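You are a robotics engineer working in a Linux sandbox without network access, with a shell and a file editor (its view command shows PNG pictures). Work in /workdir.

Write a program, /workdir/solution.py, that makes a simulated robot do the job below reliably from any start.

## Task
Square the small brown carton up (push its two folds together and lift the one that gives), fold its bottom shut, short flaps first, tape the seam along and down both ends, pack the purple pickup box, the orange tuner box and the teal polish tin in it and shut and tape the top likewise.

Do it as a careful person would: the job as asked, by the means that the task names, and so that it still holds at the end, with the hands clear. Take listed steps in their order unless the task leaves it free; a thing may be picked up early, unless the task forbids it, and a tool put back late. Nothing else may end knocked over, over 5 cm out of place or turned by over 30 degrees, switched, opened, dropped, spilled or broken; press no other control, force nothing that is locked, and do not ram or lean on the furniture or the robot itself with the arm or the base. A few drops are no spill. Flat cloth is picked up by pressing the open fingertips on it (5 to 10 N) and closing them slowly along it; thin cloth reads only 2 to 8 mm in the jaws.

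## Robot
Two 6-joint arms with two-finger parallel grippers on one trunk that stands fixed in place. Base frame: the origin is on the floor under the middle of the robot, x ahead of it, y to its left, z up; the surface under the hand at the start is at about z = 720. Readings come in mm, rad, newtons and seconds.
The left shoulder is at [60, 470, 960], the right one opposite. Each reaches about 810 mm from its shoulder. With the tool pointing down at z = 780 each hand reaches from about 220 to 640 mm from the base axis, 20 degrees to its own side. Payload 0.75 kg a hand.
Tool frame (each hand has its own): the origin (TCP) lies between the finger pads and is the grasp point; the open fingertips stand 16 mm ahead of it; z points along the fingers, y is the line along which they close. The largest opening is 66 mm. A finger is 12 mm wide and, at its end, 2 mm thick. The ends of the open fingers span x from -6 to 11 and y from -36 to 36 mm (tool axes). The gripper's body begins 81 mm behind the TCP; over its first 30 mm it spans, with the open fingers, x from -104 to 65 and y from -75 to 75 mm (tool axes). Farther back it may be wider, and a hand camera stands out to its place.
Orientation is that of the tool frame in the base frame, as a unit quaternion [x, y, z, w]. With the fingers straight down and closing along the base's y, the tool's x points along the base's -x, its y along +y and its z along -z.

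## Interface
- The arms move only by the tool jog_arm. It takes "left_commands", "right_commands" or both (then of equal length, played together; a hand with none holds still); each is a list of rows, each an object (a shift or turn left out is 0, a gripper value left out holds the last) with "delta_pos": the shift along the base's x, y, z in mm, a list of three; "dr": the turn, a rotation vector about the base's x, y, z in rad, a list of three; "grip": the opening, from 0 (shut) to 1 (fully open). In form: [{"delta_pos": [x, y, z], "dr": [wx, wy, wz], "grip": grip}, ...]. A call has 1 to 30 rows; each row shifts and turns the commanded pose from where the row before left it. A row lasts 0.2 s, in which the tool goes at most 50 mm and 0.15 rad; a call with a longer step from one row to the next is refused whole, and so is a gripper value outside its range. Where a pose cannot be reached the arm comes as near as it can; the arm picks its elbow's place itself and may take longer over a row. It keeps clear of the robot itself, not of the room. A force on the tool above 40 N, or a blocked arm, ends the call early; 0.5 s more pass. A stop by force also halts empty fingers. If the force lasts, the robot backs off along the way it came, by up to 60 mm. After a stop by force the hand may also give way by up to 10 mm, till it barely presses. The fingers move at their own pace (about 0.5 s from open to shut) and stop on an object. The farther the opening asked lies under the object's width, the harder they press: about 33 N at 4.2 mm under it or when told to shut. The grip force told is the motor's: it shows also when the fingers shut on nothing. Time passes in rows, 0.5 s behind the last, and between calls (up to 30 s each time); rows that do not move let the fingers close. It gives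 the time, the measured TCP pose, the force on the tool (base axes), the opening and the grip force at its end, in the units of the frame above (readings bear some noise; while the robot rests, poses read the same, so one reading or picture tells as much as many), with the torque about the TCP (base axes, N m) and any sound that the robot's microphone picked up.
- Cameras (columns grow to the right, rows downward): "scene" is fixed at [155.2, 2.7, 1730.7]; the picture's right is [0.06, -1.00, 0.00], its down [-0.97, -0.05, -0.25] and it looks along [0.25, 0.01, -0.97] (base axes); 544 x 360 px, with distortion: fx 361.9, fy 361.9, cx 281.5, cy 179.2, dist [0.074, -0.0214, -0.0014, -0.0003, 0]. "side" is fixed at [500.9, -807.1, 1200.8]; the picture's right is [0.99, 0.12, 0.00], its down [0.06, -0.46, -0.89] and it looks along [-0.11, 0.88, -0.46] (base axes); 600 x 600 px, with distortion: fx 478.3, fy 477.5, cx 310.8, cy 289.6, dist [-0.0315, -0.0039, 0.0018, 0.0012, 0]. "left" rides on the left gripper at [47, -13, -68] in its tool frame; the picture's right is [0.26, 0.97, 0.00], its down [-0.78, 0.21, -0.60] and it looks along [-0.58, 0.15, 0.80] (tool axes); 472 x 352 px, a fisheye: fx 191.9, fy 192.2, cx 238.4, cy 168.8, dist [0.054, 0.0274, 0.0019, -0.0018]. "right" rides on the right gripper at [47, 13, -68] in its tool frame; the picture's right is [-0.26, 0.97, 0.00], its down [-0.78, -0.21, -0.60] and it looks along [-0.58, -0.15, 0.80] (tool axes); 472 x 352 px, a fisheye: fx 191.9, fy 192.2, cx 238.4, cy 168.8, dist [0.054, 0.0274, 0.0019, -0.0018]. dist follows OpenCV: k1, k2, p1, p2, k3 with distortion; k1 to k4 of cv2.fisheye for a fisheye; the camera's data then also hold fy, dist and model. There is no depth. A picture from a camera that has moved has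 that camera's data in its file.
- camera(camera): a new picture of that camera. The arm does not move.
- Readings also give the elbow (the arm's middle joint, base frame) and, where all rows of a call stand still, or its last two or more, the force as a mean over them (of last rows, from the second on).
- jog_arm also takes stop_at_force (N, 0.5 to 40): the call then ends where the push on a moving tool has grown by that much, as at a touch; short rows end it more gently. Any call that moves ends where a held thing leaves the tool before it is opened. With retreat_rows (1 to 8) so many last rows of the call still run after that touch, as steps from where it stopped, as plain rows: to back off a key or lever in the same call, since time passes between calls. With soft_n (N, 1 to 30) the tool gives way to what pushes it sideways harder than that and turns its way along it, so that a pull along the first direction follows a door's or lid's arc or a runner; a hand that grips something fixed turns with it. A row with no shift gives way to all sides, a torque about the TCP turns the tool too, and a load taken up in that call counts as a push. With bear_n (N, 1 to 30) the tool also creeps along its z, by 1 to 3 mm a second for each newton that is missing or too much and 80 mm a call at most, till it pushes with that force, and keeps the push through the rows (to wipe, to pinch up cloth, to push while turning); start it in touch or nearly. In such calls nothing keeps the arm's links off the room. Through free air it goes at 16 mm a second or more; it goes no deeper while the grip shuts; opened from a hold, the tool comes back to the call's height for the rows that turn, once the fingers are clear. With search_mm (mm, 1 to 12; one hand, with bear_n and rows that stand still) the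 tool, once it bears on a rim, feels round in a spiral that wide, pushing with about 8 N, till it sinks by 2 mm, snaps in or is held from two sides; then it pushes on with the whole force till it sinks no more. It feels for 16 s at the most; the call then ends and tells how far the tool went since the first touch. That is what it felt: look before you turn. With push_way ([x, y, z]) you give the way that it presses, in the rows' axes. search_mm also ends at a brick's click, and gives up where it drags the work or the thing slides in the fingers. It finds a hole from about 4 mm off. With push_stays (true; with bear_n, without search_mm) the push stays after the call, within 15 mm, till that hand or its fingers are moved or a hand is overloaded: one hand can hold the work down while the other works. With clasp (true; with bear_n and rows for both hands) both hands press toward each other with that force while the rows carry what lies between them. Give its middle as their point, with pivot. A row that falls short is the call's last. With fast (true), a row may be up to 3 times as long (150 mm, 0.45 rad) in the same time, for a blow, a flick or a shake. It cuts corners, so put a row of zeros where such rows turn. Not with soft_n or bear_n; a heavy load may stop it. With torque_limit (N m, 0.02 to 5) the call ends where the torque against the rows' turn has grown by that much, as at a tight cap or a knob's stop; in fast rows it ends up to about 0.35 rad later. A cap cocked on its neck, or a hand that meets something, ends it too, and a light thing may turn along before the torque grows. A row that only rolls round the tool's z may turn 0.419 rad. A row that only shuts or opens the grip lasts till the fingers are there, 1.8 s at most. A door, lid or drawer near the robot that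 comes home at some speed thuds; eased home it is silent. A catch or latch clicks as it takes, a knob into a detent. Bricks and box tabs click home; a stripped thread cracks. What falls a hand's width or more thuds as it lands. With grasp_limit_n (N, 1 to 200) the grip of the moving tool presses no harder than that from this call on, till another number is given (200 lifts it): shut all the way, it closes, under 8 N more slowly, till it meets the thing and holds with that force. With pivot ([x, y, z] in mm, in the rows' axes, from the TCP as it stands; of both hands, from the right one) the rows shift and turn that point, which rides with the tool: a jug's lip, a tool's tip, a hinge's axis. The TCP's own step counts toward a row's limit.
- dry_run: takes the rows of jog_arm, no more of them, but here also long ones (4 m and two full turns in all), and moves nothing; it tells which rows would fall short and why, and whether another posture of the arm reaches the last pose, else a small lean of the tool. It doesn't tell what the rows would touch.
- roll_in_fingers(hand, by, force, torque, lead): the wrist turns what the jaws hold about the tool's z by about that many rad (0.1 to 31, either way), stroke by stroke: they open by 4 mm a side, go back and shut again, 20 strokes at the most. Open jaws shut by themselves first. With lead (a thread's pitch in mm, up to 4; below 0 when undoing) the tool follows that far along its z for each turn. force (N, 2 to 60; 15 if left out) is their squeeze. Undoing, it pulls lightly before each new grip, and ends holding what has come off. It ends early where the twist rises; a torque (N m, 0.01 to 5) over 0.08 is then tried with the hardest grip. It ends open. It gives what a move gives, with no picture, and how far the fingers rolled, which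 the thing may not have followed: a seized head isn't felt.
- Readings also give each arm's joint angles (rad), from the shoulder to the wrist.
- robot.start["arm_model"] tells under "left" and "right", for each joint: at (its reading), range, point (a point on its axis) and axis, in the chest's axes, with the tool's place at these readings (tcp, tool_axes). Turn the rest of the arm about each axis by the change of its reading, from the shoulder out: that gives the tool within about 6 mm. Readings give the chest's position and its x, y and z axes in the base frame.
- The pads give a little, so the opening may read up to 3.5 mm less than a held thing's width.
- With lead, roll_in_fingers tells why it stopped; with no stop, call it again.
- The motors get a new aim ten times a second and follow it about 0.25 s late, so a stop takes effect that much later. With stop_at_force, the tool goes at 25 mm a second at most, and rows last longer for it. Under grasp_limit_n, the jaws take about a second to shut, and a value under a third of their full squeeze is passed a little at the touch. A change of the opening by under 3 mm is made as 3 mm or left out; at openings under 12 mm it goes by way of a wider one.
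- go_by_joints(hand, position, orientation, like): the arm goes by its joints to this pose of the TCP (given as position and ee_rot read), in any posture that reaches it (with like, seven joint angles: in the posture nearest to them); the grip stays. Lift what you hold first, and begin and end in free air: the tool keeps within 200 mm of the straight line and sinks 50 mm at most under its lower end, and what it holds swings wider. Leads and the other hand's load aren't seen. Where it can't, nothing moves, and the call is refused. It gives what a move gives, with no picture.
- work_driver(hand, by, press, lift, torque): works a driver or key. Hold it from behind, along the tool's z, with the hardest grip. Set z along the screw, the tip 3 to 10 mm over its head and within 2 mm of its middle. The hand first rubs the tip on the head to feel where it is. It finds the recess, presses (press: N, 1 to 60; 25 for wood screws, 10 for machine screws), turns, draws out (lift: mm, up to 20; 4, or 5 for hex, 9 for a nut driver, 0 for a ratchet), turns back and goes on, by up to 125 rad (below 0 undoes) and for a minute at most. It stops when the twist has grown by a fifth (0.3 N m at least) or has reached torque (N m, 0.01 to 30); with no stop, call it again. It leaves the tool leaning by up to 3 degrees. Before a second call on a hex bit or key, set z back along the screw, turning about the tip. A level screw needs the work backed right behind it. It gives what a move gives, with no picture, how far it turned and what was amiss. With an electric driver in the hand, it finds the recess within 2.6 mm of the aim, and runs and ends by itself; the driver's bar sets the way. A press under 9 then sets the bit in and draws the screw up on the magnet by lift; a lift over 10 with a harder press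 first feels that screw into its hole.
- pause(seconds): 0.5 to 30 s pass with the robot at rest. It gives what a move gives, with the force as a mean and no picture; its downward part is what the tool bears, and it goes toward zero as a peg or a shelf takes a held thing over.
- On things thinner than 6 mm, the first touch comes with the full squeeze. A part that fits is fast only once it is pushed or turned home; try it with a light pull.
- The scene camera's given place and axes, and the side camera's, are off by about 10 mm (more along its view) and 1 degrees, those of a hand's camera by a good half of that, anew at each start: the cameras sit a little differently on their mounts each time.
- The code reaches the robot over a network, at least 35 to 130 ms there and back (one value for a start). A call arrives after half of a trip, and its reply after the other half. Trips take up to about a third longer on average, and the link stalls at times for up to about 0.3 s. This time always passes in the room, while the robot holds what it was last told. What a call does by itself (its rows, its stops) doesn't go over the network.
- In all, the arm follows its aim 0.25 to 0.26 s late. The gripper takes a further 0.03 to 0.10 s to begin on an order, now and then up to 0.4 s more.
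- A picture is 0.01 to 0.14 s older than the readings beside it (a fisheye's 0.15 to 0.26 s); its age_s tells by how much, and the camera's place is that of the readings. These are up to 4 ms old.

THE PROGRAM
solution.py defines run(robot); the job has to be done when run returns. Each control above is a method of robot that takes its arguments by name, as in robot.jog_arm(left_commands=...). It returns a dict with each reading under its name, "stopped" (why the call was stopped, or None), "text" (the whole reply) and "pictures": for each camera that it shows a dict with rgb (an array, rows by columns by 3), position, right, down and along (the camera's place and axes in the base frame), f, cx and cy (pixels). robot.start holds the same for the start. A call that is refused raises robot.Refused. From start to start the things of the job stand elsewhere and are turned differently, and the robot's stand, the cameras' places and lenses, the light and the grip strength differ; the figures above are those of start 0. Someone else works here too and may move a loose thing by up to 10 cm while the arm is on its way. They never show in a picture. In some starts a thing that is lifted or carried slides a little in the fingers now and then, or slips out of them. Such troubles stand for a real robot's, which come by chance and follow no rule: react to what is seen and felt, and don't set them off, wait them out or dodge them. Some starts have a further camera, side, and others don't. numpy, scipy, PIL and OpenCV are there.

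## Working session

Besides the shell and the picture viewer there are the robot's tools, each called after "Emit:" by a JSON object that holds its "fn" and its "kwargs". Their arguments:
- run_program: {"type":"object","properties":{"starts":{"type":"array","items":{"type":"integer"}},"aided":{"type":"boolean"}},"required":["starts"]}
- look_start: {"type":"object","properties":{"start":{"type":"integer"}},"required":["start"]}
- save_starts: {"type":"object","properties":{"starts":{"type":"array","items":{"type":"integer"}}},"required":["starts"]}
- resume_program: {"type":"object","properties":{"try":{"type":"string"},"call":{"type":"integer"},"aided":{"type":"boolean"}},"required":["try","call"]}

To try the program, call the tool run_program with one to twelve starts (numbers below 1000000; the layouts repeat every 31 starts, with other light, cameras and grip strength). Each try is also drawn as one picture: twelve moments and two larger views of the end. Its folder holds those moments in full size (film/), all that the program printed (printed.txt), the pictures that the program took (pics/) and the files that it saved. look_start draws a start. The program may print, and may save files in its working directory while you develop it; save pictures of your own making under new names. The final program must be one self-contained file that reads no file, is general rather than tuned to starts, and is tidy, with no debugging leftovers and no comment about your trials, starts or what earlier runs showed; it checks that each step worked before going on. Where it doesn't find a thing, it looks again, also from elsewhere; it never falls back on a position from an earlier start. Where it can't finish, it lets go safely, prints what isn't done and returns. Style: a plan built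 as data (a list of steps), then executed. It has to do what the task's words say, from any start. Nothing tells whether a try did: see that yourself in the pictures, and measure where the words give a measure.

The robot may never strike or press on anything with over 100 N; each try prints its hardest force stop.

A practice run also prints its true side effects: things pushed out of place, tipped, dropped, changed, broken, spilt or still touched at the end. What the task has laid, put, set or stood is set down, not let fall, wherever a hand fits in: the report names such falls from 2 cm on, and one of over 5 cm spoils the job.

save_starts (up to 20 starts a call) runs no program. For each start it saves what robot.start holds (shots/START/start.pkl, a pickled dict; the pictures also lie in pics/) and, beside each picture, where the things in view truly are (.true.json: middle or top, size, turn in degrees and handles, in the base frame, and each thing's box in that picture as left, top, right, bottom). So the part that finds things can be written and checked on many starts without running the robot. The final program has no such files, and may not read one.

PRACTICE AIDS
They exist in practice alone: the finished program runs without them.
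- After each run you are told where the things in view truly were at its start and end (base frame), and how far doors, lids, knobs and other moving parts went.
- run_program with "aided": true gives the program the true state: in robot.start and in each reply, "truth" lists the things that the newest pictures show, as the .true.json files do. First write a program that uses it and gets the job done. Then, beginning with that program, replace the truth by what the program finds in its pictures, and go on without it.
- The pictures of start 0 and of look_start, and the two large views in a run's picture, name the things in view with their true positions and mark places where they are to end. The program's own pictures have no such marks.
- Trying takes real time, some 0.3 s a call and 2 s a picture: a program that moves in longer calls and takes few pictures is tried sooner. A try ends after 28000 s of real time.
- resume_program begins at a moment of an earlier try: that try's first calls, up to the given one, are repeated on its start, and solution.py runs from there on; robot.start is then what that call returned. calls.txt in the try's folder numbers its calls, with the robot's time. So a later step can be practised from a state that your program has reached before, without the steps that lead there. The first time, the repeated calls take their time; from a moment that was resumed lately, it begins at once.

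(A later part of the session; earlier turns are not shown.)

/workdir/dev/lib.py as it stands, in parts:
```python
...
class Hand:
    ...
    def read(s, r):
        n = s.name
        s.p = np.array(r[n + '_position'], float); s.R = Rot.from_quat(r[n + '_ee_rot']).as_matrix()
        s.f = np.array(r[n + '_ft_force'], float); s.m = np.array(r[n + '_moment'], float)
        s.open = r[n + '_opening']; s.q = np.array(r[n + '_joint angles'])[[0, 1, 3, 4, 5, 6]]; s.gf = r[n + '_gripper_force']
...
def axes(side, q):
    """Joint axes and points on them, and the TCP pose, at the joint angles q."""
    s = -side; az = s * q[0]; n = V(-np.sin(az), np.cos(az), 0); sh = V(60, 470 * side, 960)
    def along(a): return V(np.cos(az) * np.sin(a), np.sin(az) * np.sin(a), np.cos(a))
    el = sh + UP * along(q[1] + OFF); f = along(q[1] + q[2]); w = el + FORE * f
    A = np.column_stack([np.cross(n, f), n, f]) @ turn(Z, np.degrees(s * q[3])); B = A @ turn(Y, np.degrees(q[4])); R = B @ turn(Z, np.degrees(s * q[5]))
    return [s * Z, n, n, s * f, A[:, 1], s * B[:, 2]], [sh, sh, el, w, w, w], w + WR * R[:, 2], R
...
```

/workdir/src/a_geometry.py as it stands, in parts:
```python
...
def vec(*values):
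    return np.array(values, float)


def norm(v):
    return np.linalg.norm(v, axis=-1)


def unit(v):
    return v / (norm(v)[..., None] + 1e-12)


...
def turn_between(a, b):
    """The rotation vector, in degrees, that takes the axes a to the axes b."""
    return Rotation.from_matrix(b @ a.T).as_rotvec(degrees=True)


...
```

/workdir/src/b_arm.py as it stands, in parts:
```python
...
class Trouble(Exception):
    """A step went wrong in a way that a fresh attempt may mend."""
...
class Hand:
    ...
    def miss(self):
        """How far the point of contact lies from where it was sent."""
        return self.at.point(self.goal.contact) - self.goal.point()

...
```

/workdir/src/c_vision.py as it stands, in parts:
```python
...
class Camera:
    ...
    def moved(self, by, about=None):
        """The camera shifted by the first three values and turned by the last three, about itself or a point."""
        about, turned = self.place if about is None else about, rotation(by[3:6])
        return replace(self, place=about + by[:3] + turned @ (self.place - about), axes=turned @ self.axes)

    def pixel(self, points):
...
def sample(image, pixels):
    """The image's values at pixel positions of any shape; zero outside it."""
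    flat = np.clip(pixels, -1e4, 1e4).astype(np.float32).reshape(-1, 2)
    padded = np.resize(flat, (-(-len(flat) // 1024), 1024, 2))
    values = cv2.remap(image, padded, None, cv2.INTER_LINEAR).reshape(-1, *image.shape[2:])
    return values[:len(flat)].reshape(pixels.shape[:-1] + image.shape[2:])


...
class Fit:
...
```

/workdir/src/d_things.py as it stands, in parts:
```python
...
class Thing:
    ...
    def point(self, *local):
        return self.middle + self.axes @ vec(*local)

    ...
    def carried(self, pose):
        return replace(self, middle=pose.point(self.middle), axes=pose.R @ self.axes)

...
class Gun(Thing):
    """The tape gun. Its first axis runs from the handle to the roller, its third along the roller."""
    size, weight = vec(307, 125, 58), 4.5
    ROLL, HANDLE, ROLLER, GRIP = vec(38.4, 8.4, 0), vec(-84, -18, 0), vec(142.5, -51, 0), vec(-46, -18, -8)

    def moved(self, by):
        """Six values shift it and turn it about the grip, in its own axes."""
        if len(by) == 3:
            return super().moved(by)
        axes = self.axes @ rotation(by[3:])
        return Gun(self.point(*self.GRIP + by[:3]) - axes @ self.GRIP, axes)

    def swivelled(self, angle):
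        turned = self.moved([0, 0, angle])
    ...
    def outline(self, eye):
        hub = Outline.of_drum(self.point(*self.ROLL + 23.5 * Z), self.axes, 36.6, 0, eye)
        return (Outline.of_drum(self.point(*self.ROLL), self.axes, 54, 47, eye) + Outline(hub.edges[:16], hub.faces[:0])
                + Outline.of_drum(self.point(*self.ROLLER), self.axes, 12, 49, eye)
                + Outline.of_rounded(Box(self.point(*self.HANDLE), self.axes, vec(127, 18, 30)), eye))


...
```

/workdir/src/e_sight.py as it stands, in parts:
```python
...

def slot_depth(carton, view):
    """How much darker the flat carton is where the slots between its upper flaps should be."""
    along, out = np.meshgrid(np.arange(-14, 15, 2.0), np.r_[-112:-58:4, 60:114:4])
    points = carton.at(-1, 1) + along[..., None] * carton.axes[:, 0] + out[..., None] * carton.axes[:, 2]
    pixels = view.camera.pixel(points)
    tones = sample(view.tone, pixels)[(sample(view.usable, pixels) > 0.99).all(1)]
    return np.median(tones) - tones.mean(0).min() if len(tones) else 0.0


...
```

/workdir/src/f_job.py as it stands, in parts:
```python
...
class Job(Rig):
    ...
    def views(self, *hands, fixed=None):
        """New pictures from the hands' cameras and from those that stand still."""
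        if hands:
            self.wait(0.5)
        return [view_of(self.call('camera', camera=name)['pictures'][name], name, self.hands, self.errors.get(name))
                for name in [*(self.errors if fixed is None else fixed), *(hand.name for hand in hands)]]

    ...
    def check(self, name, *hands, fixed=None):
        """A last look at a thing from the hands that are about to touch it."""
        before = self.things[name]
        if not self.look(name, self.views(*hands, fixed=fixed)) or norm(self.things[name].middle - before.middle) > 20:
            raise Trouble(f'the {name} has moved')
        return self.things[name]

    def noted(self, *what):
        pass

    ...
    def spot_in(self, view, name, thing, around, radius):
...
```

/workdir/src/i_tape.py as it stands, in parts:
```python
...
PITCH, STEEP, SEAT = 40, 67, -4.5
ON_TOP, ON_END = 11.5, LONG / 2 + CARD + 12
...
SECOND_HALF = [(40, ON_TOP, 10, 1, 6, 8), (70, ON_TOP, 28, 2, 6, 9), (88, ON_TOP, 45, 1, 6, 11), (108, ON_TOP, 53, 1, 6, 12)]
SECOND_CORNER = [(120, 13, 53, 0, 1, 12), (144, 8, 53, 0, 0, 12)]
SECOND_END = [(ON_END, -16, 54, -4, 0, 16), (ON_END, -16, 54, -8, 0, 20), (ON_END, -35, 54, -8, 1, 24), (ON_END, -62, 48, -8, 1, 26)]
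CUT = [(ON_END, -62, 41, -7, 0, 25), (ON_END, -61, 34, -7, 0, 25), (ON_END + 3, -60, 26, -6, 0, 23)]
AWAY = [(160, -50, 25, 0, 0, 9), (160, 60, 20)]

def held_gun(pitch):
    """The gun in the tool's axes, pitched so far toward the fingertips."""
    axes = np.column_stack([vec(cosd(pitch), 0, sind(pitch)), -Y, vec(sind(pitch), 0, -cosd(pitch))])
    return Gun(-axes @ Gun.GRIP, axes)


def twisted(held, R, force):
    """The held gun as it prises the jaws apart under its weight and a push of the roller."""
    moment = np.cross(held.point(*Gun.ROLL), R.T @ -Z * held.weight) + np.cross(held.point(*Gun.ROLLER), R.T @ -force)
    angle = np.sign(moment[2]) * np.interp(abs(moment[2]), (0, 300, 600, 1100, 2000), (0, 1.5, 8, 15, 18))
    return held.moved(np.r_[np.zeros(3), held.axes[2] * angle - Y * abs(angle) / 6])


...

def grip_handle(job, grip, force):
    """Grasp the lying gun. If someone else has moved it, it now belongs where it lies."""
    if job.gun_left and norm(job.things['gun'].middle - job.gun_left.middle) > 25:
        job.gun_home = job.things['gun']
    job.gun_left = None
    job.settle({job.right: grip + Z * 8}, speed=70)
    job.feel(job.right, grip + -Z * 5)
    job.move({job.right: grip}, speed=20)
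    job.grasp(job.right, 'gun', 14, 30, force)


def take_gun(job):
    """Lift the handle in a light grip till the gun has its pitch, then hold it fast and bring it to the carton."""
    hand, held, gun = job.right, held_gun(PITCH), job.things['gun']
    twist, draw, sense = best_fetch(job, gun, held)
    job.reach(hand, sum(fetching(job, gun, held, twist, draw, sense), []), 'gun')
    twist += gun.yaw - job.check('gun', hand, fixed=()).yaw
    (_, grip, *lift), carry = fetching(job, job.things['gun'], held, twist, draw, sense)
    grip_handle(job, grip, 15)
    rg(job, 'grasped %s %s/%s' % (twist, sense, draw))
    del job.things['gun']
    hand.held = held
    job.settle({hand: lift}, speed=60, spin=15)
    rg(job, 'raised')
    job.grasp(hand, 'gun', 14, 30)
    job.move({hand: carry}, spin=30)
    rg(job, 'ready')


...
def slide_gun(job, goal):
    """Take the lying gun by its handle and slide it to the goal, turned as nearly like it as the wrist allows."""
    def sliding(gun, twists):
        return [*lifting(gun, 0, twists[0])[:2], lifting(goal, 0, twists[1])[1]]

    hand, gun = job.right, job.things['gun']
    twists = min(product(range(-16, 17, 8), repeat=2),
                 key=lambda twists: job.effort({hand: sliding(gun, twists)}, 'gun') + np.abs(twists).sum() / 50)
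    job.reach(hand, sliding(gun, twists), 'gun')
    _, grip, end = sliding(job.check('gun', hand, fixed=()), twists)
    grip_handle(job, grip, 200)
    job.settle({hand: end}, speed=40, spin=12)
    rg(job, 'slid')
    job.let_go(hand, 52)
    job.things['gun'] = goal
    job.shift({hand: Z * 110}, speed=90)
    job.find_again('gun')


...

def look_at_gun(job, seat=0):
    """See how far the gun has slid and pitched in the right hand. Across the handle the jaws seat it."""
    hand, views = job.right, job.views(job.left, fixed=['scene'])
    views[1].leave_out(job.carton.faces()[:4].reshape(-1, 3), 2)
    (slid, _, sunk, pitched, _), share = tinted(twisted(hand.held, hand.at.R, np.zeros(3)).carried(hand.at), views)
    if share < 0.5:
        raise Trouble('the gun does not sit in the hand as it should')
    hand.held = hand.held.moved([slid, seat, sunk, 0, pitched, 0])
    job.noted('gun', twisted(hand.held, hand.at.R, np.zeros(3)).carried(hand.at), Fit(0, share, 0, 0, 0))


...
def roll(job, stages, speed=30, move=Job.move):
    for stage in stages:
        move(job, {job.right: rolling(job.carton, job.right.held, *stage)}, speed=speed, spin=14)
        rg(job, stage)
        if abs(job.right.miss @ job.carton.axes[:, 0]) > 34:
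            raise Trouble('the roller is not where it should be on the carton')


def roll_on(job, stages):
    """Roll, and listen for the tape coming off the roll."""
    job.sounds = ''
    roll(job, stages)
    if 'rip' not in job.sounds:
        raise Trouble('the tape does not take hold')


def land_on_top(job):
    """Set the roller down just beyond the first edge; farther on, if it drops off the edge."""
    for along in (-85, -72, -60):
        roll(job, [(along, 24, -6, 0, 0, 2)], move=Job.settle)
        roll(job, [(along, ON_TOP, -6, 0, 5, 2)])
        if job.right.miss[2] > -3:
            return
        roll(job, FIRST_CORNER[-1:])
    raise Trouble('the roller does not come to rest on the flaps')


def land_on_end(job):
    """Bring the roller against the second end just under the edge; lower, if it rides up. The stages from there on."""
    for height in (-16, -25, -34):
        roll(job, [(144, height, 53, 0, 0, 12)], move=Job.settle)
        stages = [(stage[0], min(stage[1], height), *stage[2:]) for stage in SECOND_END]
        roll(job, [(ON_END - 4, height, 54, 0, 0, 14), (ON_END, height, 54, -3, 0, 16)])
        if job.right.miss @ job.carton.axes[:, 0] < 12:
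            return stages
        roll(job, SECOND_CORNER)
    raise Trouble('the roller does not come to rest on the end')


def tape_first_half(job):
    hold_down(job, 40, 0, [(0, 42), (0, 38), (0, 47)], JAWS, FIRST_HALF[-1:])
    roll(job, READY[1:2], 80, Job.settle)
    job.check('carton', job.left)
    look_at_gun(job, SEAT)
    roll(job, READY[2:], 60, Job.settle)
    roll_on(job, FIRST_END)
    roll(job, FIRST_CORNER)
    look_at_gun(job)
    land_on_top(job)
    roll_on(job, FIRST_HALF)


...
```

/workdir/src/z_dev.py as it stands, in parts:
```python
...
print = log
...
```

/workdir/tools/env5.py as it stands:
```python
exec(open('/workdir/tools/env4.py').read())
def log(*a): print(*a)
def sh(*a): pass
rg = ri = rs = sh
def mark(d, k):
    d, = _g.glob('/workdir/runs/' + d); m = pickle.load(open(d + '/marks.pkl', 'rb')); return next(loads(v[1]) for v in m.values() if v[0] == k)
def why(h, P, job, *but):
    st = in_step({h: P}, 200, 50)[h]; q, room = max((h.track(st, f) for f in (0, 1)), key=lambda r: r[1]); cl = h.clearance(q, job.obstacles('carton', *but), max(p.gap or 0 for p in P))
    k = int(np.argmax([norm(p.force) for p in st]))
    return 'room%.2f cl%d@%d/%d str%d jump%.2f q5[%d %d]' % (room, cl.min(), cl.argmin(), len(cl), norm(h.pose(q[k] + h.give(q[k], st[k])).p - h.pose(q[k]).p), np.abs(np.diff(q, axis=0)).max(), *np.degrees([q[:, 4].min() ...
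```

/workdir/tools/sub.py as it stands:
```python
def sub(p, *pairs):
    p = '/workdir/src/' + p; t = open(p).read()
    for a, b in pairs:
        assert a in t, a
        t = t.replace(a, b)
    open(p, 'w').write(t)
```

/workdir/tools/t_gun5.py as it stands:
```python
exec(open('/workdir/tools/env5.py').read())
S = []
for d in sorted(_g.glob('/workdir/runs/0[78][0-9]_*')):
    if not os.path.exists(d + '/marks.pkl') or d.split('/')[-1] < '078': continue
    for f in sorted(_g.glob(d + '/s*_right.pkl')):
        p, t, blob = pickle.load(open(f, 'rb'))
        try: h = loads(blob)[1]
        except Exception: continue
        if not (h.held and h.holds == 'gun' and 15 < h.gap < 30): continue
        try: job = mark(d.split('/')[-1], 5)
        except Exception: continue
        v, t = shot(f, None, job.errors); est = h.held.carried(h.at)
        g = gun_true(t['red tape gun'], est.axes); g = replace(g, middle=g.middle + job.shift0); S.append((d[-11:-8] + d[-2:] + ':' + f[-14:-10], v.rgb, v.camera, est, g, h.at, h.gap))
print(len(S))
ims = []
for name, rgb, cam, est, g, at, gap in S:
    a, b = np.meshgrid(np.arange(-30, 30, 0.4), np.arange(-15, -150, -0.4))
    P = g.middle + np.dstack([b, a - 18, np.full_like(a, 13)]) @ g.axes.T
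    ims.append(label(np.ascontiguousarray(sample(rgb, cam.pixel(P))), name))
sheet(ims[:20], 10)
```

View /workdir/view/m.png

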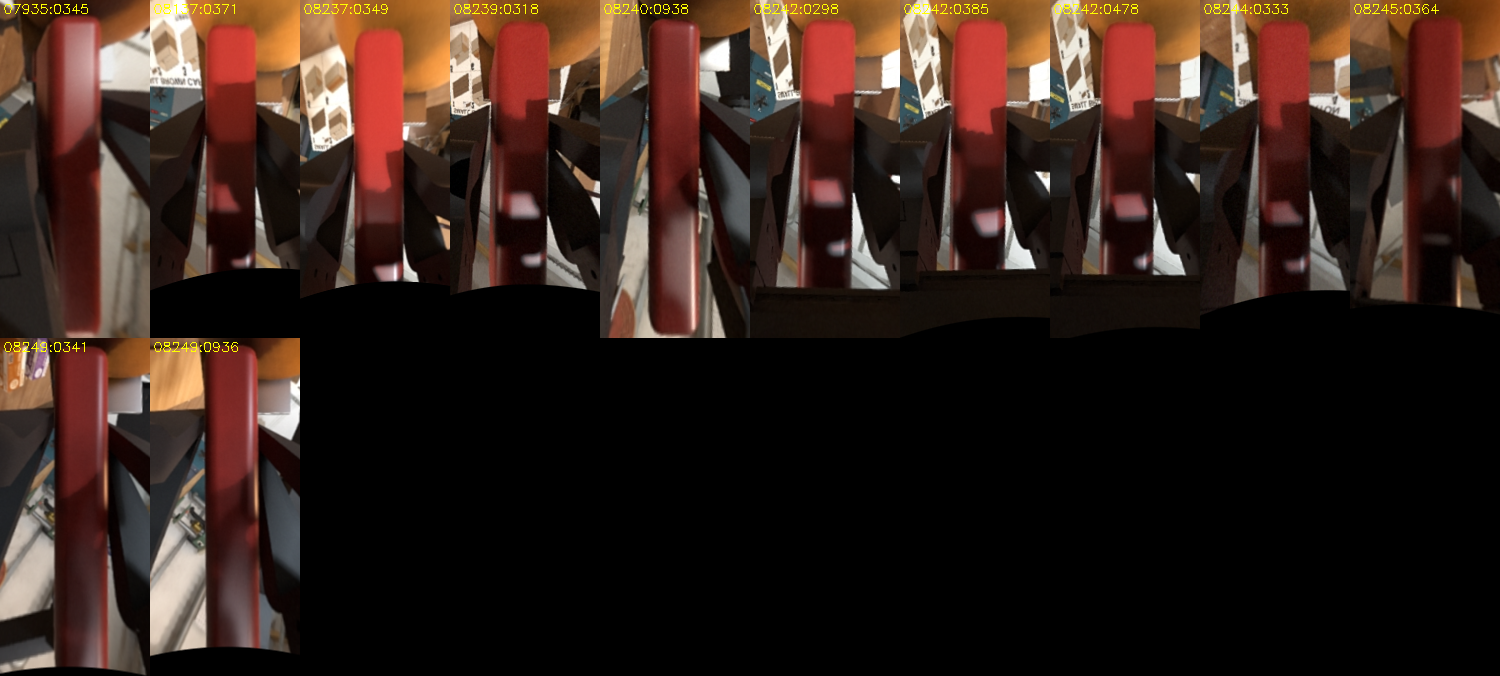

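```bash
cd /workdir && python3 - <<'E'
s = open('/workdir/tools/t_gun5.py').read(); s = s[:s.index("ims = []")] + '''
def taper(gun, rgb, cam):
    along, across = np.arange(-30, -112, -1.0), np.arange(-22, 22, 0.1)
    points = gun.middle + np.dstack(np.broadcast_arrays(along[:, None], across + Gun.HANDLE[1], 13)) @ gun.axes.T
    red = cv2.GaussianBlur(sample(rgb.astype(np.float32) @ np.float32((1, -2, 1)), cam.pixel(points)), (0, 0), 2)
    slope = np.gradient(np.maximum(red, 0) / (red.max(1, keepdims=True).clip(0) + K), axis=1).astype(np.float32)
    rows = np.arange(len(along)); share = rows / rows[-1]
    leans = np.arange(-120, 121)
    grid = np.stack(np.broadcast_arrays(np.arange(len(across))[None, :, None] + leans[:, None, None] * (share - 0.5), rows), -1)
    sums = sample(slope, grid).sum(2)
    ends = []
    for k in (sums.argmax(), sums.argmin()):
        i, j = np.unravel_index(k, sums.shape); ends.append(across[j] + leans[i] * 0.1 * vec(-0.5, 0.5))
    width = ends[1] - ends[0]; eye = ((cam.place - gun.middle) @ gun.axes)
    P = eye + (np.column_stack([along[[0, -1]], np.zeros(2), np.full(2, 13)]) - eye) * (W / width)[:, None]
    pitch = -np.degrees(np.arctan2(P[0, 2] - P[1, 2], P[0, 0] - P[1, 0]))
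    return pitch, np.interp(-46, P[::-1, 0], P[::-1, 2]) - 13, width, sums.max(), sums.min()
W = 20
for K in (10, 30):
  for name, rgb, cam, est, g, at, gap in S:
    p, z, w, a, b = taper(g, rgb, cam); p2, z2, *_ = taper(g.moved([0, 0, 3, 0, 6, 2]), rgb, cam)
    print(name, 'o%.0f' % gap, 'pitch %.1f sunk %.1f roller %.0f' % (p, z, z - p * 3.3), w.round(1), '%.1f %.1f' % (a, b), '| %.1f %.1f' % (p2, z2))
'''
open('/workdir/tools/t_gun6.py', 'w').write(s)
E
python3 tools/t_gun6.py
```

```text
12
07935:0345 o26 pitch 2.4 sunk -6.6 roller -14 [18.1 19. ] 1.3 -3.0 | -5.0 -8.6
08137:0371 o22 pitch -1.6 sunk -0.2 roller 5 [20.1 19.3] 3.9 -3.3 | -6.7 -3.5
08237:0349 o22 pitch -0.0 sunk -1.5 roller -2 [19.4 19.4] 3.7 -3.7 | -6.1 -4.2
08239:0318 o22 pitch 0.6 sunk 5.8 roller 4 [22.5 22.9] 2.9 -2.7 | -5.8 3.4
08240:0938 o23 pitch -1.3 sunk 0.9 roller 5 [20.4 19.8] 2.1 -4.3 | -7.1 -1.7
08242:0298 o22 pitch -0.2 sunk 4.3 roller 5 [21.4 21.3] 3.3 -3.2 | -5.1 0.9
08242:0385 o22 pitch -0.0 sunk 5.6 roller 6 [21.9 21.9] 2.7 -3.3 | -5.2 2.2
08242:0478 o22 pitch -0.0 sunk 3.7 roller 4 [21.2 21.2] 3.4 -3.1 | -5.5 0.5
08244:0333 o22 pitch -1.3 sunk 1.4 roller 6 [20.6 20. ] 3.8 -2.8 | -7.0 -1.8
08245:0364 o22 pitch -2.5 sunk 12.1 roller 20 [24.4 23.2] 1.5 -2.6 | -0.0 0.9
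08249:0341 o26 pitch -0.0 sunk 3.9 roller 4 [21.3 21.3] 2.1 -3.5 | -5.9 1.0
08249:0936 o26 pitch -0.2 sunk 3.5 roller 4 [21.3 21.2] 2.2 -3.6 | -5.8 0.2
07935:0345 o26 pitch 2.4 sunk -6.6 roller -14 [18.1 19. ] 1.0 -2.3 | -5.0 -8.6
08137:0371 o22 pitch -1.4 sunk -0.3 roller 4 [20.1 19.4] 3.0 -2.6 | -6.7 -3.5
08237:0349 o22 pitch -0.0 sunk -1.5 roller -2 [19.4 19.4] 3.0 -3.2 | -6.1 -4.2
08239:0318 o22 pitch 0.6 sunk 5.8 roller 4 [22.5 22.9] 2.2 -2.2 | -6.3 3.8
08240:0938 o23 pitch -1.3 sunk 0.9 roller 5 [20.4 19.8] 1.6 -3.4 | -7.1 -1.7
08242:0298 o22 pitch -0.2 sunk 4.3 roller 5 [21.4 21.3] 2.5 -2.5 | -5.6 1.1
08242:0385 o22 pitch -0.0 sunk 5.6 roller 6 [21.9 21.9] 2.1 -2.7 | -5.2 2.2
08242:0478 o22 pitch -0.2 sunk 3.8 roller 5 [21.3 21.2] 2.6 -2.4 | -5.5 0.5
08244:0333 o22 pitch -1.3 sunk 1.4 roller 6 [20.6 20. ] 2.9 -2.2 | -7.0 -1.8
08245:0364 o22 pitch -2.5 sunk 12.1 roller 20 [24.4 23.2] 1.1 -2.1 | -0.0 0.9
08249:0341 o26 pitch -0.0 sunk 3.9 roller 4 [21.3 21.3] 1.6 -2.8 | -5.9 1.0
08249:0936 o26 pitch -0.0 sunk 3.4 roller 3 [21.2 21.2] 1.7 -2.9 | -5.8 0.2
```

```bash
cd /workdir && python3 - <<'E'
s = open('/workdir/tools/t_gun5.py').read(); s = s[:s.index("ims = []")] + '''
def on_handle(gun, rgb, cam):
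    """The gun moved so that its handle's sides and front end lie on those of the red band in the view of the holding hand."""
    def redness(along, across):
        points = gun.middle + np.dstack(np.broadcast_arrays(along[:, None], across + Gun.HANDLE[1], TOPZ)) @ gun.axes.T
        return cv2.GaussianBlur(sample(red, cam.pixel(points)), (0, 0), 2).clip(0)

    red = rgb.astype(np.float32) @ np.float32((1, -2, 1))
    along, across, leans = np.arange(-30, -112, -1.0), np.arange(-25, 25, 0.1), np.arange(-160, 161, 2)
    band = redness(along, across)
    slope = np.gradient(band / (band.max(1, keepdims=True) + 20), axis=1)
    columns = np.arange(len(across))[:, None] + leans[:, None, None] * np.linspace(-0.5, 0.5, len(along))
    sums = sample(slope, np.stack(np.broadcast_arrays(columns, np.arange(len(along))), -1)).sum(2)
    left, right = (across[j] + leans[i] * vec(-0.05, 0.05) for i, j in (np.unravel_index(k, sums.shape) for k in (sums.argmax(), sums.argmin())))
    ahead = np.arange(-45, 15, 0.25)
    front = ahead[np.gradient(redness(ahead, np.linspace(-4, 4, 9) + (left + right)[0] / 2).mean(1)).argmin()]
    eye = (cam.place - gun.middle) @ gun.axes
    seen = np.column_stack([along[[0, -1]], (left + right) / 2 + Gun.HANDLE[1], (TOPZ, TOPZ)])
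    head, tail = eye + (seen - eye) * (W / (right - left))[:, None]
    way = unit(head - tail)
    tip = eye + (vec(front, seen[0, 1], TOPZ) - eye) * W / (right - left)[0]
    turned = gun.moved([0, 0, 0, *np.degrees(np.cross(X, way))])
    return replace(turned, middle=turned.middle + gun.point(*head + way * (tip - head) @ np.outer(way, way) / (way @ way) if 0 else head + way * ((tip - head) @ way)) - turned.point(FRONT_X, Gun.HANDLE[1], TOPZ)), min(sums.max(), -sums.min())
W, TOPZ, FRONT_X = 20.6, 13, -22
for name, rgb, cam, est, g, at, gap in S:
    out = [name, 'o%.0f' % gap]
    for start in (held_gun(PITCH).carried(at), est):
        f = start
        for _ in range(3): f, q = on_handle(f, rgb, cam)
        out += [((f.point(*Gun.ROLLER) - g.point(*Gun.ROLLER)) @ g.axes).round(), (turn_between(g.axes, f.axes) @ g.axes).round(1), round(q, 1), '|']
    print(*out)
'''
s = s.replace("gun.point(*head + way * (tip - head) @ np.outer(way, way) / (way @ way) if 0 else head + way * ((tip - head) @ way))", "gun.point(*head + way * ((tip - head) @ way))")
open('/workdir/tools/t_gun6.py', 'w').write(s)
E
python3 tools/t_gun6.py
```

```text
12
07935:0345 o26 [  9.   9. -20.] [9.7 0.5 0.1] 1.0 | [ 10.  14. -28.] [9.3 2.7 1.2] 1.0 |
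08137:0371 o22 [-2.  2.  4.] [-2.1 -1.3 -0.1] 2.7 | [-2.  2.  4.] [-2.1 -1.3 -0.1] 2.7 |
08237:0349 o22 [-2.  1. -1.] [ 0.1 -0.6 -0.2] 3.2 | [-1.  1. -1.] [-0.  -0.4 -0.2] 3.2 |
08239:0318 o22 [-6.  0.  3.] [-0.1  0.5  1.1] 2.5 | [-6. -1.  4.] [-0.1  0.2  0.9] 2.5 |
08240:0938 o23 [-1. -1.  6.] [-5.3 -1.   0. ] 1.8 | [-1. -2.  9.] [-5.3 -1.6 -0.1] 1.9 |
08242:0298 o22 [-2.  4.  2.] [ 0.6 -0.   1.1] 2.9 | [-2.  4.  2.] [0.5 0.1 1.2] 2.9 |
08242:0385 o22 [-4.  3.  3.] [ 0.9 -0.1  0.7] 2.8 | [-3.  4.  2.] [1.  0.4 0.8] 2.7 |
08242:0478 o22 [-3.  3.  3.] [ 1.  -0.5  0.6] 2.8 | [-3.  3.  1.] [1.  0.3 0.7] 2.8 |
08244:0333 o22 [-1.  2.  4.] [-0.3 -1.2 -0.3] 2.4 | [-1.  2.  5.] [-0.3 -1.5 -0.4] 2.4 |
08245:0364 o22 [-8. -1. 12.] [ 2.6 -1.4 -0.5] 1.8 | [ -1.  13. -20.] [1.9 6.4 2.6] 1.2 |
08249:0341 o26 [2. 1. 8.] [-9.5  0.2  0.1] 1.9 | [1. 1. 8.] [-9.6  0.2  0.1] 1.9 |
08249:0936 o26 [ 2. -1.  9.] [-10.8   0.1  -0.5] 2.0 | [ 2. -1.  9.] [-10.6   0.2  -0.5] 2.0 |
```

```bash
cd /workdir && python3 - <<'E'
exec(open('/workdir/tools/sub.py').read())
sub('e_sight.py', ('''def slot_depth(''', '''def on_handle(gun, view):
    """The gun moved till its handle lies on the red band that the holding hand sees, and how clear the band's sides are.

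    The band's width at either end tells how far that end is from the camera."""
    def redness(along, across):
        points = gun.middle + (face + along[:, None, None] * X + across[:, None] * Y) @ gun.axes.T
        return cv2.GaussianBlur(sample(red, view.camera.pixel(points)), (0, 0), 2).clip(0)

    def side(best):
        lean, column = np.unravel_index(best, sums.shape)
        return across[column] + leans[lean] * vec(-0.05, 0.05)

    red, face, eye = view.rgb.astype(np.float32) @ np.float32((1, -2, 1)), vec(*Gun.FACE), (view.camera.place - gun.middle) @ gun.axes
    along, across, leans = np.arange(-8, -90, -1.0), np.arange(-25, 25, 0.1), np.arange(-160, 161, 2)
    band = redness(along, across)
    slope = np.gradient(band / (band.max(1, keepdims=True) + 20), axis=1)
    columns = np.arange(len(across))[:, None] + leans[:, None, None] * np.linspace(-0.5, 0.5, len(along))
    sums = sample(slope, np.stack(np.broadcast_arrays(columns, np.arange(len(along))), -1)).sum(2)
    left, right = side(sums.argmax()), side(sums.argmin())
    middle, scale, ahead = (left + right) / 2, Gun.BREADTH / np.maximum(right - left, 5), np.arange(-23, 37, 0.25)
    end = ahead[np.gradient(redness(ahead, middle[0] + np.arange(-4, 5)).mean(1)).argmin()]
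    head, tail, tip = (eye + (face + (x, middle[k], 0) - eye) * scale[k] for x, k in ((along[0], 0), (along[-1], 1), (end, 0)))
    way = unit(head - tail)
    turned = gun.moved([0, 0, 0, *np.degrees(np.cross(X, way))])
    shift = gun.point(*head + way * ((tip - head) @ way)) - turned.point(*face)
    return replace(turned, middle=turned.middle + shift), min(sums.max(), -sums.min())


def slot_depth('''))
sub('d_things.py', ('''vec(142.5, -51, 0), vec(-46, -18, -8)
''', '''vec(142.5, -51, 0), vec(-46, -18, -8)
    FACE, BREADTH = (-22, -18, 13), 21.2
'''), ("vec(127, 18, 30)), eye))", "vec(127, 19, 30)), eye))"))
sub('i_tape.py',
('''SECOND_END = [(ON_END, -16, 54, -4, 0, 16), (ON_END, -16, 54, -8, 0, 20), (ON_END, -35, 54, -8, 1, 24), (ON_END, -62, 48, -8, 1, 26)]
CUT = [(ON_END, -62, 41, -7, 0, 25), (ON_END, -61, 34, -7, 0, 25), (ON_END + 3, -60, 26, -6, 0, 23)]
AWAY = [(160, -50, 25, 0, 0, 9), (160, 60, 20)]''',
'''SECOND_END = [(ON_END, -16, 54, -4, 0, 3), (ON_END, -16, 54, -8, 0, 7), (ON_END, -35, 54, -8, 1, 11), (ON_END, -62, 48, -8, 1, 13)]
CUT = [(ON_END, -62, 41, -7, 0, 12), (ON_END, -61, 34, -7, 0, 12), (ON_END + 3, -60, 26, -6, 0, 10)]
AWAY = [(160, -50, 25), (160, 60, 20)]'''),
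("(144, 8, 53, 0, 0, 12)]", "(144, 8, 53, 0, 0, 4)]"),
('''def look_at_gun(job, seat=0):''', '''def follow_gun(job):
    """See with the right hand's own camera how the gun has shifted in its jaws."""
    hand, (view,) = job.right, job.views(job.right, fixed=())
    gun = before = twisted(hand.held, hand.at.R, np.zeros(3)).carried(hand.at)
    for _ in range(3):
        gun, clear = on_handle(gun, view)
    job.noted('gun', gun, Fit(0, clear, 0, 0, 0))
    if clear > 1.5 and norm(gun.point(*Gun.ROLLER) - before.point(*Gun.ROLLER)) < 45:
        shift, turned = gun.point(*Gun.GRIP) - before.point(*Gun.GRIP), turn_between(before.axes, gun.axes)
        hand.held = hand.held.moved(np.r_[shift @ before.axes, turned @ before.axes])


def look_at_gun(job, seat=0):'''),
('''        roll(job, [(along, 24, -6, 0, 0, 2)], move=Job.settle)
        roll(job, [(along, ON_TOP, -6, 0, 5, 2)])
        if job.right.miss[2] > -3:''', '''        roll(job, [(along, 24, -6, 0, 0, 3)], move=Job.settle)
        roll(job, [(along, ON_TOP, -6, 0, 5, 4)])
        if job.right.miss[2] > -5:'''),
('''        roll(job, [(144, height, 53, 0, 0, 12)], move=Job.settle)''', '''        roll(job, [(144, height, 53, 0, 0, -1)], move=Job.settle)'''),
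('''[(ON_END - 4, height, 54, 0, 0, 14), (ON_END, height, 54, -3, 0, 16)]''', '''[(ON_END - 4, height, 54, 0, 0, 1), (ON_END, height, 54, -3, 0, 3)]'''),
('''        roll(job, SECOND_CORNER)
    raise''', '''        roll(job, SECOND_CORNER[-1:])
    raise'''),
('''    look_at_gun(job, SEAT)
''', '''    held = job.right.held; follow_gun(job); job.right.held = held
    look_at_gun(job, SEAT)
'''),
('''    look_at_gun(job)
    land_on_top''', '''    follow_gun(job)
    land_on_top'''),
('''    roll(job, SECOND_CORNER)
    roll_on(''', '''    roll(job, SECOND_CORNER)
    follow_gun(job)
    roll_on('''),
('''def grip_handle(''', '''def gun_below(job):
    """A last look at the lying gun, from just above its handle."""
    before, (view,) = job.things['gun'], job.views(job.right, fixed=())
    if not job.spot_in(view, 'gun', before, before.middle, 40) or norm(job.things['gun'].middle - before.middle) > 22:
        raise Trouble('the gun has moved')
    return job.things['gun']


def grip_handle('''),
("job.check('gun', hand, fixed=()).yaw", "gun_below(job).yaw"),
("sliding(job.check('gun', hand, fixed=()), twists)", "sliding(gun_below(job), twists)"),
)
E
grep -n "check(.*fixed" src/*.py; sed -n '/^344 tape/,$p' runs/082_start37/log.txt | cut -c1-190 | head -24; cat src/b_arm.py | sed -n '/^class Rig/,$p'
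```

```text
src/f_job.py:132:    def check(self, name, *hands, fixed=None):
344 tape the bottom: the roller does not come to rest on the flaps
344 TROUBLE [('tape', 2093), ('tape_first_half', 2041), ('land_on_top', 2017)] 
349  l e[-3 2 2] f[2 -3 26] r e[3 -1 0] f[-4 -1 -8] o22 C[385 -142 841] d-49 th87
354  ! heard: snap
355  ! right hand out of reach, approached as far as the arm can: row 8 (row 8: joint 6 at its end (1 is at the shoulder); short by 24.0 mm and 0.017 rad)
355 letting go: a pose was out of reach
357  ! right hand out of reach, approached as far as the arm can: row 15 (row 15: joint 5, 6 at its end (1 is at the shoulder); short by 13.0 mm and 0.0 rad)
357 letting go: a pose was out of reach
359  ! right hand out of reach, approached as far as the arm can: row 1 (row 1: joint 5, 6 at its end (1 is at the shoulder); short by 4.0 mm and 0.035 rad)
359 letting go: a pose was out of reach
360  ! heard: thud
363  look carton m0.47 n189 err [0 -3 0] th2 [0 0 0 0] C[384 -140 841] d-49 th87
364  stripe scene [6 7 6 2 1 2 1 1 2 46 49 50]
367  stripe left [10 14 9 8 6 8 7 5 6 3 5 3]
370  stripe right [80 80 80 81 80 81 81 83 82 83 83 84]
372 FAILED y", line 2519, in run elif not attempt(job, what, do, *arguments): raise Trouble('gave up') ~~~~~~~^^^^^^^^^^^^^^^^^^^^^^^^^^^ File "solution.py", line 2382, in attempt do(job, *a
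377  l e[1 -3 10] f[-1 1 -1] r e[-4 -2 15] f[1 0 1] C[385 -139 841] d-49 th87
class Rig:
    """Both arms. Moves take a dict from a hand to a pose or a list of poses."""

    def __init__(self, robot):
        self.robot, self.left, self.right = robot, Hand('left'), Hand('right')
        self.hands, self.reply, self.sounds = (self.left, self.right), robot.start, ''
        for hand in self.hands:
            hand.read(robot.start)
            hand.halt()

    def other(self, hand):
        return self.right if hand is self.left else self.left

    def call(self, name, **arguments):
        reply = getattr(self.robot, name)(**arguments)
        if 'left_position' in reply:
            self.reply = reply
            for hand in self.hands:
                hand.read(reply)
        self.sounds += ' '.join(re.findall(r'heard: (.*)', reply['text']))
        return reply

    def wait(self, seconds):
        self.call('pause', seconds=seconds)

    def send(self, commands, **options):
        """Play commanded poses, a row each. True if a touch that was asked for ended the move."""
        rows = in_step({hand: [hand.sent, *poses] for hand, poses in commands.items()}, 245, 42)
        for first in range(0, len(rows[next(iter(rows))]) - 1, 30):
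            parts = {hand: poses[first:first + 31] for hand, poses in rows.items()}
            reply = self.call('jog_arm', **options, **{f'{hand.name}_commands': [
                {'delta_pos': (b.p - a.p).tolist(), 'dr': np.radians(turn_between(a.R, b.R)).tolist(),
                 **({} if b.gap is None else {'grip': float(np.clip(b.gap / JAWS, 0, 1))})}
                for a, b in zip(part, part[1:])] for hand, part in parts.items()})
            short = re.search(r'out of reach[^\n]*?row (\d+)', reply['text'])
            touched = re.search(r'row (\d+).*as was asked', reply['stopped'] or '')
            brushed = re.search(r'row (\d+) \((\w+) hand.*left the tool', reply['stopped'] or '')
            if brushed and not getattr(self, brushed[2]).holds:
                for hand in parts:
                    hand.sent = hand.reading
                return self.send({hand: poses[first + int(brushed[1]):] for hand, poses in rows.items()}, **options)
            for hand, part in parts.items():
                if touched:
                    a, b = part[int(touched[1]) - 1:][:2]
                    way = unit(b.p - a.p)
                    hand.halt(Pose(a.p + way * ((hand.reading.p - a.p) @ way), b.R))
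                elif reply['stopped'] or f'{hand.name} hand out of reach' in reply['text']:
                    hand.halt()
                elif short:
                    hand.halt(part[int(short[1])])
                else:
                    hand.sent = part[-1]
            if touched:
                return True
            if reply['stopped'] or short:
                raise Trouble(reply['stopped'] or 'a pose was out of reach')
        return False

    def move(self, goals, speed=150, spin=35, **options):
        paths = {hand: [hand.goal, *(poses if isinstance(poses, list) else [poses])] for hand, poses in goals.items()}
        return self.send({hand: hand.commands(rows[1:]) for hand, rows in in_step(paths, speed, spin).items()}, **options)

    def shift(self, shifts, **options):
        return self.move({hand: replace(hand.goal + by, gap=None, force=(0, 0, 0)) for hand, by in shifts.items()}, **options)

    def grip(self, gaps, **options):
        self.send({hand: [replace(hand.sent, gap=gap)] for hand, gap in gaps.items()}, **options)

    def let_go(self, hand, gap):
        hand.holds = hand.held = None
        self.grip({hand: gap})

    def settle(self, goals, within=2.0, rounds=2, **options):
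        """Move, then take up the sag that the readings show."""
        self.move(goals, **options)
        for _ in range(rounds):
            off = {hand: replace(hand.goal, gap=None) for hand in goals if norm(hand.miss) > within}
            if not off:
                break
            for hand in off:
                hand.sag = np.clip(hand.sag - hand.miss, -30, 30)
            self.move(off)

    def release(self, *hands):
        """Stop pushing, and stay where the hands are."""
        for hand in hands:
            hand.sag = np.zeros(3)
        self.move({hand: hand.at for hand in hands}, speed=60)

    def touch(self, hand, way, expected, beyond=12, force=3):
        """Feel along the way for something that should lie so far ahead. A stop well short of it is only friction."""
        start = hand.at.p
        for _ in range(3):
            self.shift({hand: way * 2.5}, speed=12)
            if not self.shift({hand: way * (expected + beyond - (hand.at.p - start) @ way)}, speed=12, stop_at_force=force):
                return False
            if (hand.at.p - start) @ way > expected - 8:
                break
            force += 1.5
        return True

    def feel(self, hand, pose, way=-Z):
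        """Move on till the hand touches as it would in the pose, and learn from that where it is."""
        if not self.touch(hand, way, (pose.p - hand.at.p) @ way):
            raise Trouble(f'the {hand.name} hand does not touch where it should')
        hand.learn(way * ((hand.at.p - pose.p) @ way))

    def routes(self, hand, goal, boxes):
        """Ways by the joints to the goal's joint angles, with the shoulder drawn back more or less, the best first."""
        boxes, found = [*boxes, *self.other(hand).boxes(), Box(vec(500, 0, TABLE - 50), np.eye(3), vec(2e3, 3e3, 100))], []
        for lifts in product((0, 0.14, 0.3, 0.5), repeat=2):
            stops = [q - vec(0, lift, 0, 0, 0, 0) for q, lift in zip((hand.joints, goal), lifts)]
            legs = [np.linspace(a, b, int(np.abs(b - a).max() / 0.09) + 2)
                    for a, b in zip([hand.joints, *stops], [*stops, goal])]
            room = hand.clearance(np.concatenate(legs), boxes)
            gone = np.cumsum(np.abs(np.diff(np.concatenate(legs), axis=0, prepend=[hand.joints])).max(1))
            wanted = np.minimum(np.minimum(room[0] - 4 + gone * 60, room[-1] - 4 + (gone[-1] - gone) * 60), 40)
            flips = stops[0][4] * stops[1][4] < 0
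            fault = max(0, (wanted - room).max(), flips * (70 - hand.clearance(legs[1], boxes).min()) / 2)
            found.append((fault + 4 * sum(lifts), fault, flips, legs))
        return [route[1:] for route in sorted(found, key=lambda route: route[0])]

    def swing(self, hand, goal, boxes, gap=None, speed=220):
        """Go through free air to the goal's joint angles."""
        hand.learn(-hand.bias)
        hand.sag, hand.goal = np.zeros(3), hand.at
        for fault, flips, legs in self.routes(hand, goal, boxes)[:6]:
            if fault > 28:
                break
            out, across, back = [[replace(hand.pose(q), gap=gap) for q in leg[1:]] for leg in legs]
            if not flips:
                self.move({hand: out + across + back}, speed, 40)
                return
            self.move({hand: out}, speed, 40)
            told = legs[1][-1] - hand.zero_error
            try:
                reply = self.call('go_by_joints', hand=hand.name, position=hand.pose(told).p.tolist(),
                                  orientation=Rotation.from_matrix(hand.pose(told).R).as_quat().tolist(),
                                  like=np.insert(told, 2, 0).tolist())
            except self.robot.Refused:
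                continue
            hand.halt(None if reply['stopped'] else hand.pose(told))
            if reply['stopped']:
                raise Trouble(reply['stopped'])
            self.move({hand: back}, speed, 40)
            return
        raise Trouble(f'the {hand.name} arm finds no free way')
```

```bash
cd /workdir && grep -A14 "372 FAILED" runs/082_start37/log.txt | cut -c1-700 | head -3; sed -n '/^class Hand/,/^class Rig/p' src/b_arm.py | head -150; sed -n '/^def in_step/,/^def /p' src/a_geometry.py src/b_arm.py | head -24
```

```text
372 FAILED y", line 2519, in run elif not attempt(job, what, do, *arguments): raise Trouble('gave up') ~~~~~~~^^^^^^^^^^^^^^^^^^^^^^^^^^^ File "solution.py", line 2382, in attempt do(job, *arguments) ~~^^^^^^^^^^^^^^^^^ File "solution.py", line 2091, in tape job.find_again('gun') ~~~~~~~~~~~~~~^^^^^^^ File "solution.py", line 1335, in find_again self.find(name, self.things[name], self.things[name].middle, 170) ~~~~~~~~~~~^^^^^^ KeyError: 'gun' [('tape', 2091), ('find_again', 1335)] 
377  l e[1 -3 10] f[-1 1 -1] r e[-4 -2 15] f[1 0 1] C[385 -139 841] d-49 th87
class Hand:
    holds = held = source = None

    def __init__(self, name):
        self.name, self.side = name, 1 if name == 'left' else -1
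        self.shoulder = vec(60, 470 * self.side, 960)
        self.zero_error, self.mount_error, self.bias, self.sag = np.zeros(6), np.zeros(6), np.zeros(3), np.zeros(3)
        self.reading = self.at = self.joints = self.force = self.gap = None
        self.goal = self.sent = self.aim = self.lag = None

    def read(self, reply):
        def value(key):
            return np.array(reply[f'{self.name}_{key}'], float)

        self.reading = Pose(value('position'), Rotation.from_quat(value('ee_rot')).as_matrix())
        self.joints = value('joint angles')[[0, 1, 3, 4, 5, 6]] + self.zero_error
        self.force, self.gap = value('ft_force'), float(value('opening'))
        true, told = self.pose(self.joints), self.pose(self.joints - self.zero_error)
        self.at = Pose(self.reading.p + true.p - told.p - self.bias, true.R @ told.R.T @ self.reading.R)

    def halt(self, sent=None):
        """Go on from where the hand stands, after a move that did not run to its end."""
        self.goal, self.sent, self.aim, self.lag = self.at, sent or self.reading, self.joints, np.zeros(6)

    @property
    def miss(self):
        """How far the point of contact lies from where it was sent."""
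        return self.at.point(self.goal.contact) - self.goal.point()

    @property
    def load(self):
        return self.held.boxes() if self.held else []

    def carrying(self, held):
        """A stand-in for planning: this hand with a thing in it, given in the tool's axes."""
        hand = copy(self)
        hand.held = held
        return hand

    def learn(self, error):
        """Take the readings to be off by so much more, as a touch or a look has shown."""
        self.bias, self.at, self.goal = self.bias + error, self.at + -error, self.goal + -error

    def links(self, q):
        """Elbow, wrist, TCP and the axes of forearm, wrist and tool at the joint angles."""
        base = spin(2, -self.side * q[..., 0])
        elbow = self.shoulder + (base @ spin(1, q[..., 1] + ELBOW_SET))[..., 2] * UPPER_ARM
        forearm = base @ spin(1, q[..., 1] + q[..., 2])
        wrist, rolled = elbow + forearm[..., 2] * FOREARM, forearm @ spin(2, -self.side * q[..., 3])
        tool = rolled @ spin(1, q[..., 4]) @ spin(2, -self.side * q[..., 5])
        return elbow, wrist, wrist + tool[..., 2] * WRIST, forearm, rolled, tool

    def pose(self, q):
        links = self.links(q)
        return Pose(links[2], links[5])

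    def solve(self, places, axes, flipped):
        """Joint angles for a run of poses, with the wrist bent one way or the other, and the reach left over in mm."""
        w = places - axes[..., 2] * WRIST - self.shoulder
        toward, span = np.arctan2(w[:, 1], w[:, 0]), norm(w)
        bend = np.arccos(np.clip((span ** 2 - UPPER_ARM ** 2 - FOREARM ** 2) / (2 * UPPER_ARM * FOREARM), -1, 0.995))
        lift = np.arctan2(norm(w[:, :2]), w[:, 2]) - np.arctan2(FOREARM * np.sin(bend), UPPER_ARM + FOREARM * np.cos(bend))
        m = (spin(2, toward) @ spin(1, lift + bend)).transpose(0, 2, 1) @ axes
        s = -1 if flipped else 1
        q = np.column_stack([-self.side * toward, lift - ELBOW_SET, bend + ELBOW_SET,
                             -self.side * np.arctan2(s * m[:, 1, 2], s * m[:, 0, 2]),
                             s * np.arccos(np.clip(m[:, 2, 2], -1, 1)),
                             -self.side * np.arctan2(s * m[:, 2, 1], -s * m[:, 2, 0])])
        return np.unwrap(q, axis=0), 600 - span

    def joints_near(self, pose, near):
        options = [self.solve(pose.p[None], pose.R[None], flipped)[0][0] for flipped in (False, True)]
        return min((near + wrap(q - near, 2 * np.pi) for q in options), key=lambda q: np.abs(q - near).sum())

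    def track(self, poses, flipped):
        """The joint angles along the poses, and the least room that they leave to a joint's end or a wild swing."""
        q, spare = self.solve(np.array([pose.p for pose in poses]), np.array([pose.R for pose in poses]), flipped)
        told = q - self.zero_error
        jump = np.abs(np.diff(q, axis=0, prepend=q[:1])).max()
        return q, min((told - LOWEST).min(), (HIGHEST - told).min(), spare.min() / 100, 0.7 - jump)

    def bulk(self, q, gap=JAWS):
        """Points on the gripper, its load and the forearm for each row of joint angles, and how thick each is."""
        elbow, wrist, tcp, _, _, tool = self.links(q)
        local = np.concatenate(gripper_parts(gap, self.side) + [box.corners() for box in self.load])
        arm = [wrist + (elbow - wrist) * share for share in np.linspace(0, 1, 6)]
        points = np.concatenate([tcp[:, None] + local @ tool.transpose(0, 2, 1), np.stack(arm, 1)], 1)
        return points, np.r_[np.zeros(len(local)), np.full(6, 42)]

    def clearance(self, q, boxes, gap=JAWS):
        """How near the arm comes to any of the boxes, for each row of joint angles."""
        points, thick = self.bulk(q, gap)
        return np.min([(box.distance(points) - thick).min(1) for box in [PLATE, *boxes]], axis=0)

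    def boxes(self, q=None):
        """The gripper, its load and the forearm as obstacles for the other arm."""
        elbow, wrist, tcp, forearm, _, tool = self.links(self.joints if q is None else q)
        parts = [Box((part.max(0) + part.min(0)) / 2, np.eye(3), np.ptp(part, axis=0))
                 for part in gripper_parts(20 if self.held else JAWS, self.side)]
        return [Box(tcp + tool @ box.middle, tool @ box.axes, box.size) for box in parts + self.load] + [
            Box((elbow + wrist) / 2, forearm, vec(80, 80, FOREARM + 80))]

    def give(self, q, goal):
        """How far the soft joints yield to the goal's force and to the weight of the load."""
        elbow, wrist, _, forearm, rolled, tool = self.links(q)
        axes = [-self.side * Z, forearm[:, 1], forearm[:, 1], -self.side * forearm[:, 2], rolled[:, 1], -self.side * tool[:, 2]]
        pivots = np.array([self.shoulder, self.shoulder, elbow, wrist, wrist, wrist])
        moments = np.cross(goal.point() - pivots, goal.force)
        if self.held:
            moments += np.cross(goal.point(self.held.middle) - pivots, Z * self.held.weight)
        return (moments * axes).sum(1) / STIFFNESS

    def commands(self, goals):
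        """What to ask for so that the arm passes through the goals with their forces, despite softness and friction."""
        q, asked = self.joints, []
        for goal in goals:
            q = self.joints_near(goal + (self.bias + self.sag), q)
            aim = q + self.give(q, goal)
            self.goal, self.aim, self.lag = goal, aim, np.clip(self.lag + 8 * (aim - self.aim), -FRICTION, FRICTION)
            asked.append(replace(self.pose(aim + self.lag - self.zero_error), gap=goal.gap))
        return asked


class Rig:
def in_step(paths, speed, spin):
    """Each hand's poses row by row, so that all reach their next pose together. The first pose is where it stands."""
    rows = {hand: path[:1] for hand, path in paths.items()}
    for i in range(1, max(map(len, paths.values()))):
        legs = {hand: (rows[hand][-1], path[min(i, len(path) - 1)]) for hand, path in paths.items()}
        seconds = max(max(norm(b.p - a.p) / speed, norm(turn_between(a.R, b.R)) / spin,
                          norm(np.subtract(b.force, a.force)) * 2 / speed) for a, b in legs.values())
        count = max(1, int(np.ceil(seconds / 0.2 - 0.01)))
        for hand, (a, b) in legs.items():
            rows[hand] += [a.toward(b, share) for share in np.arange(1, count + 1) / count]
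    return rows


def spin(axis, angles):
```

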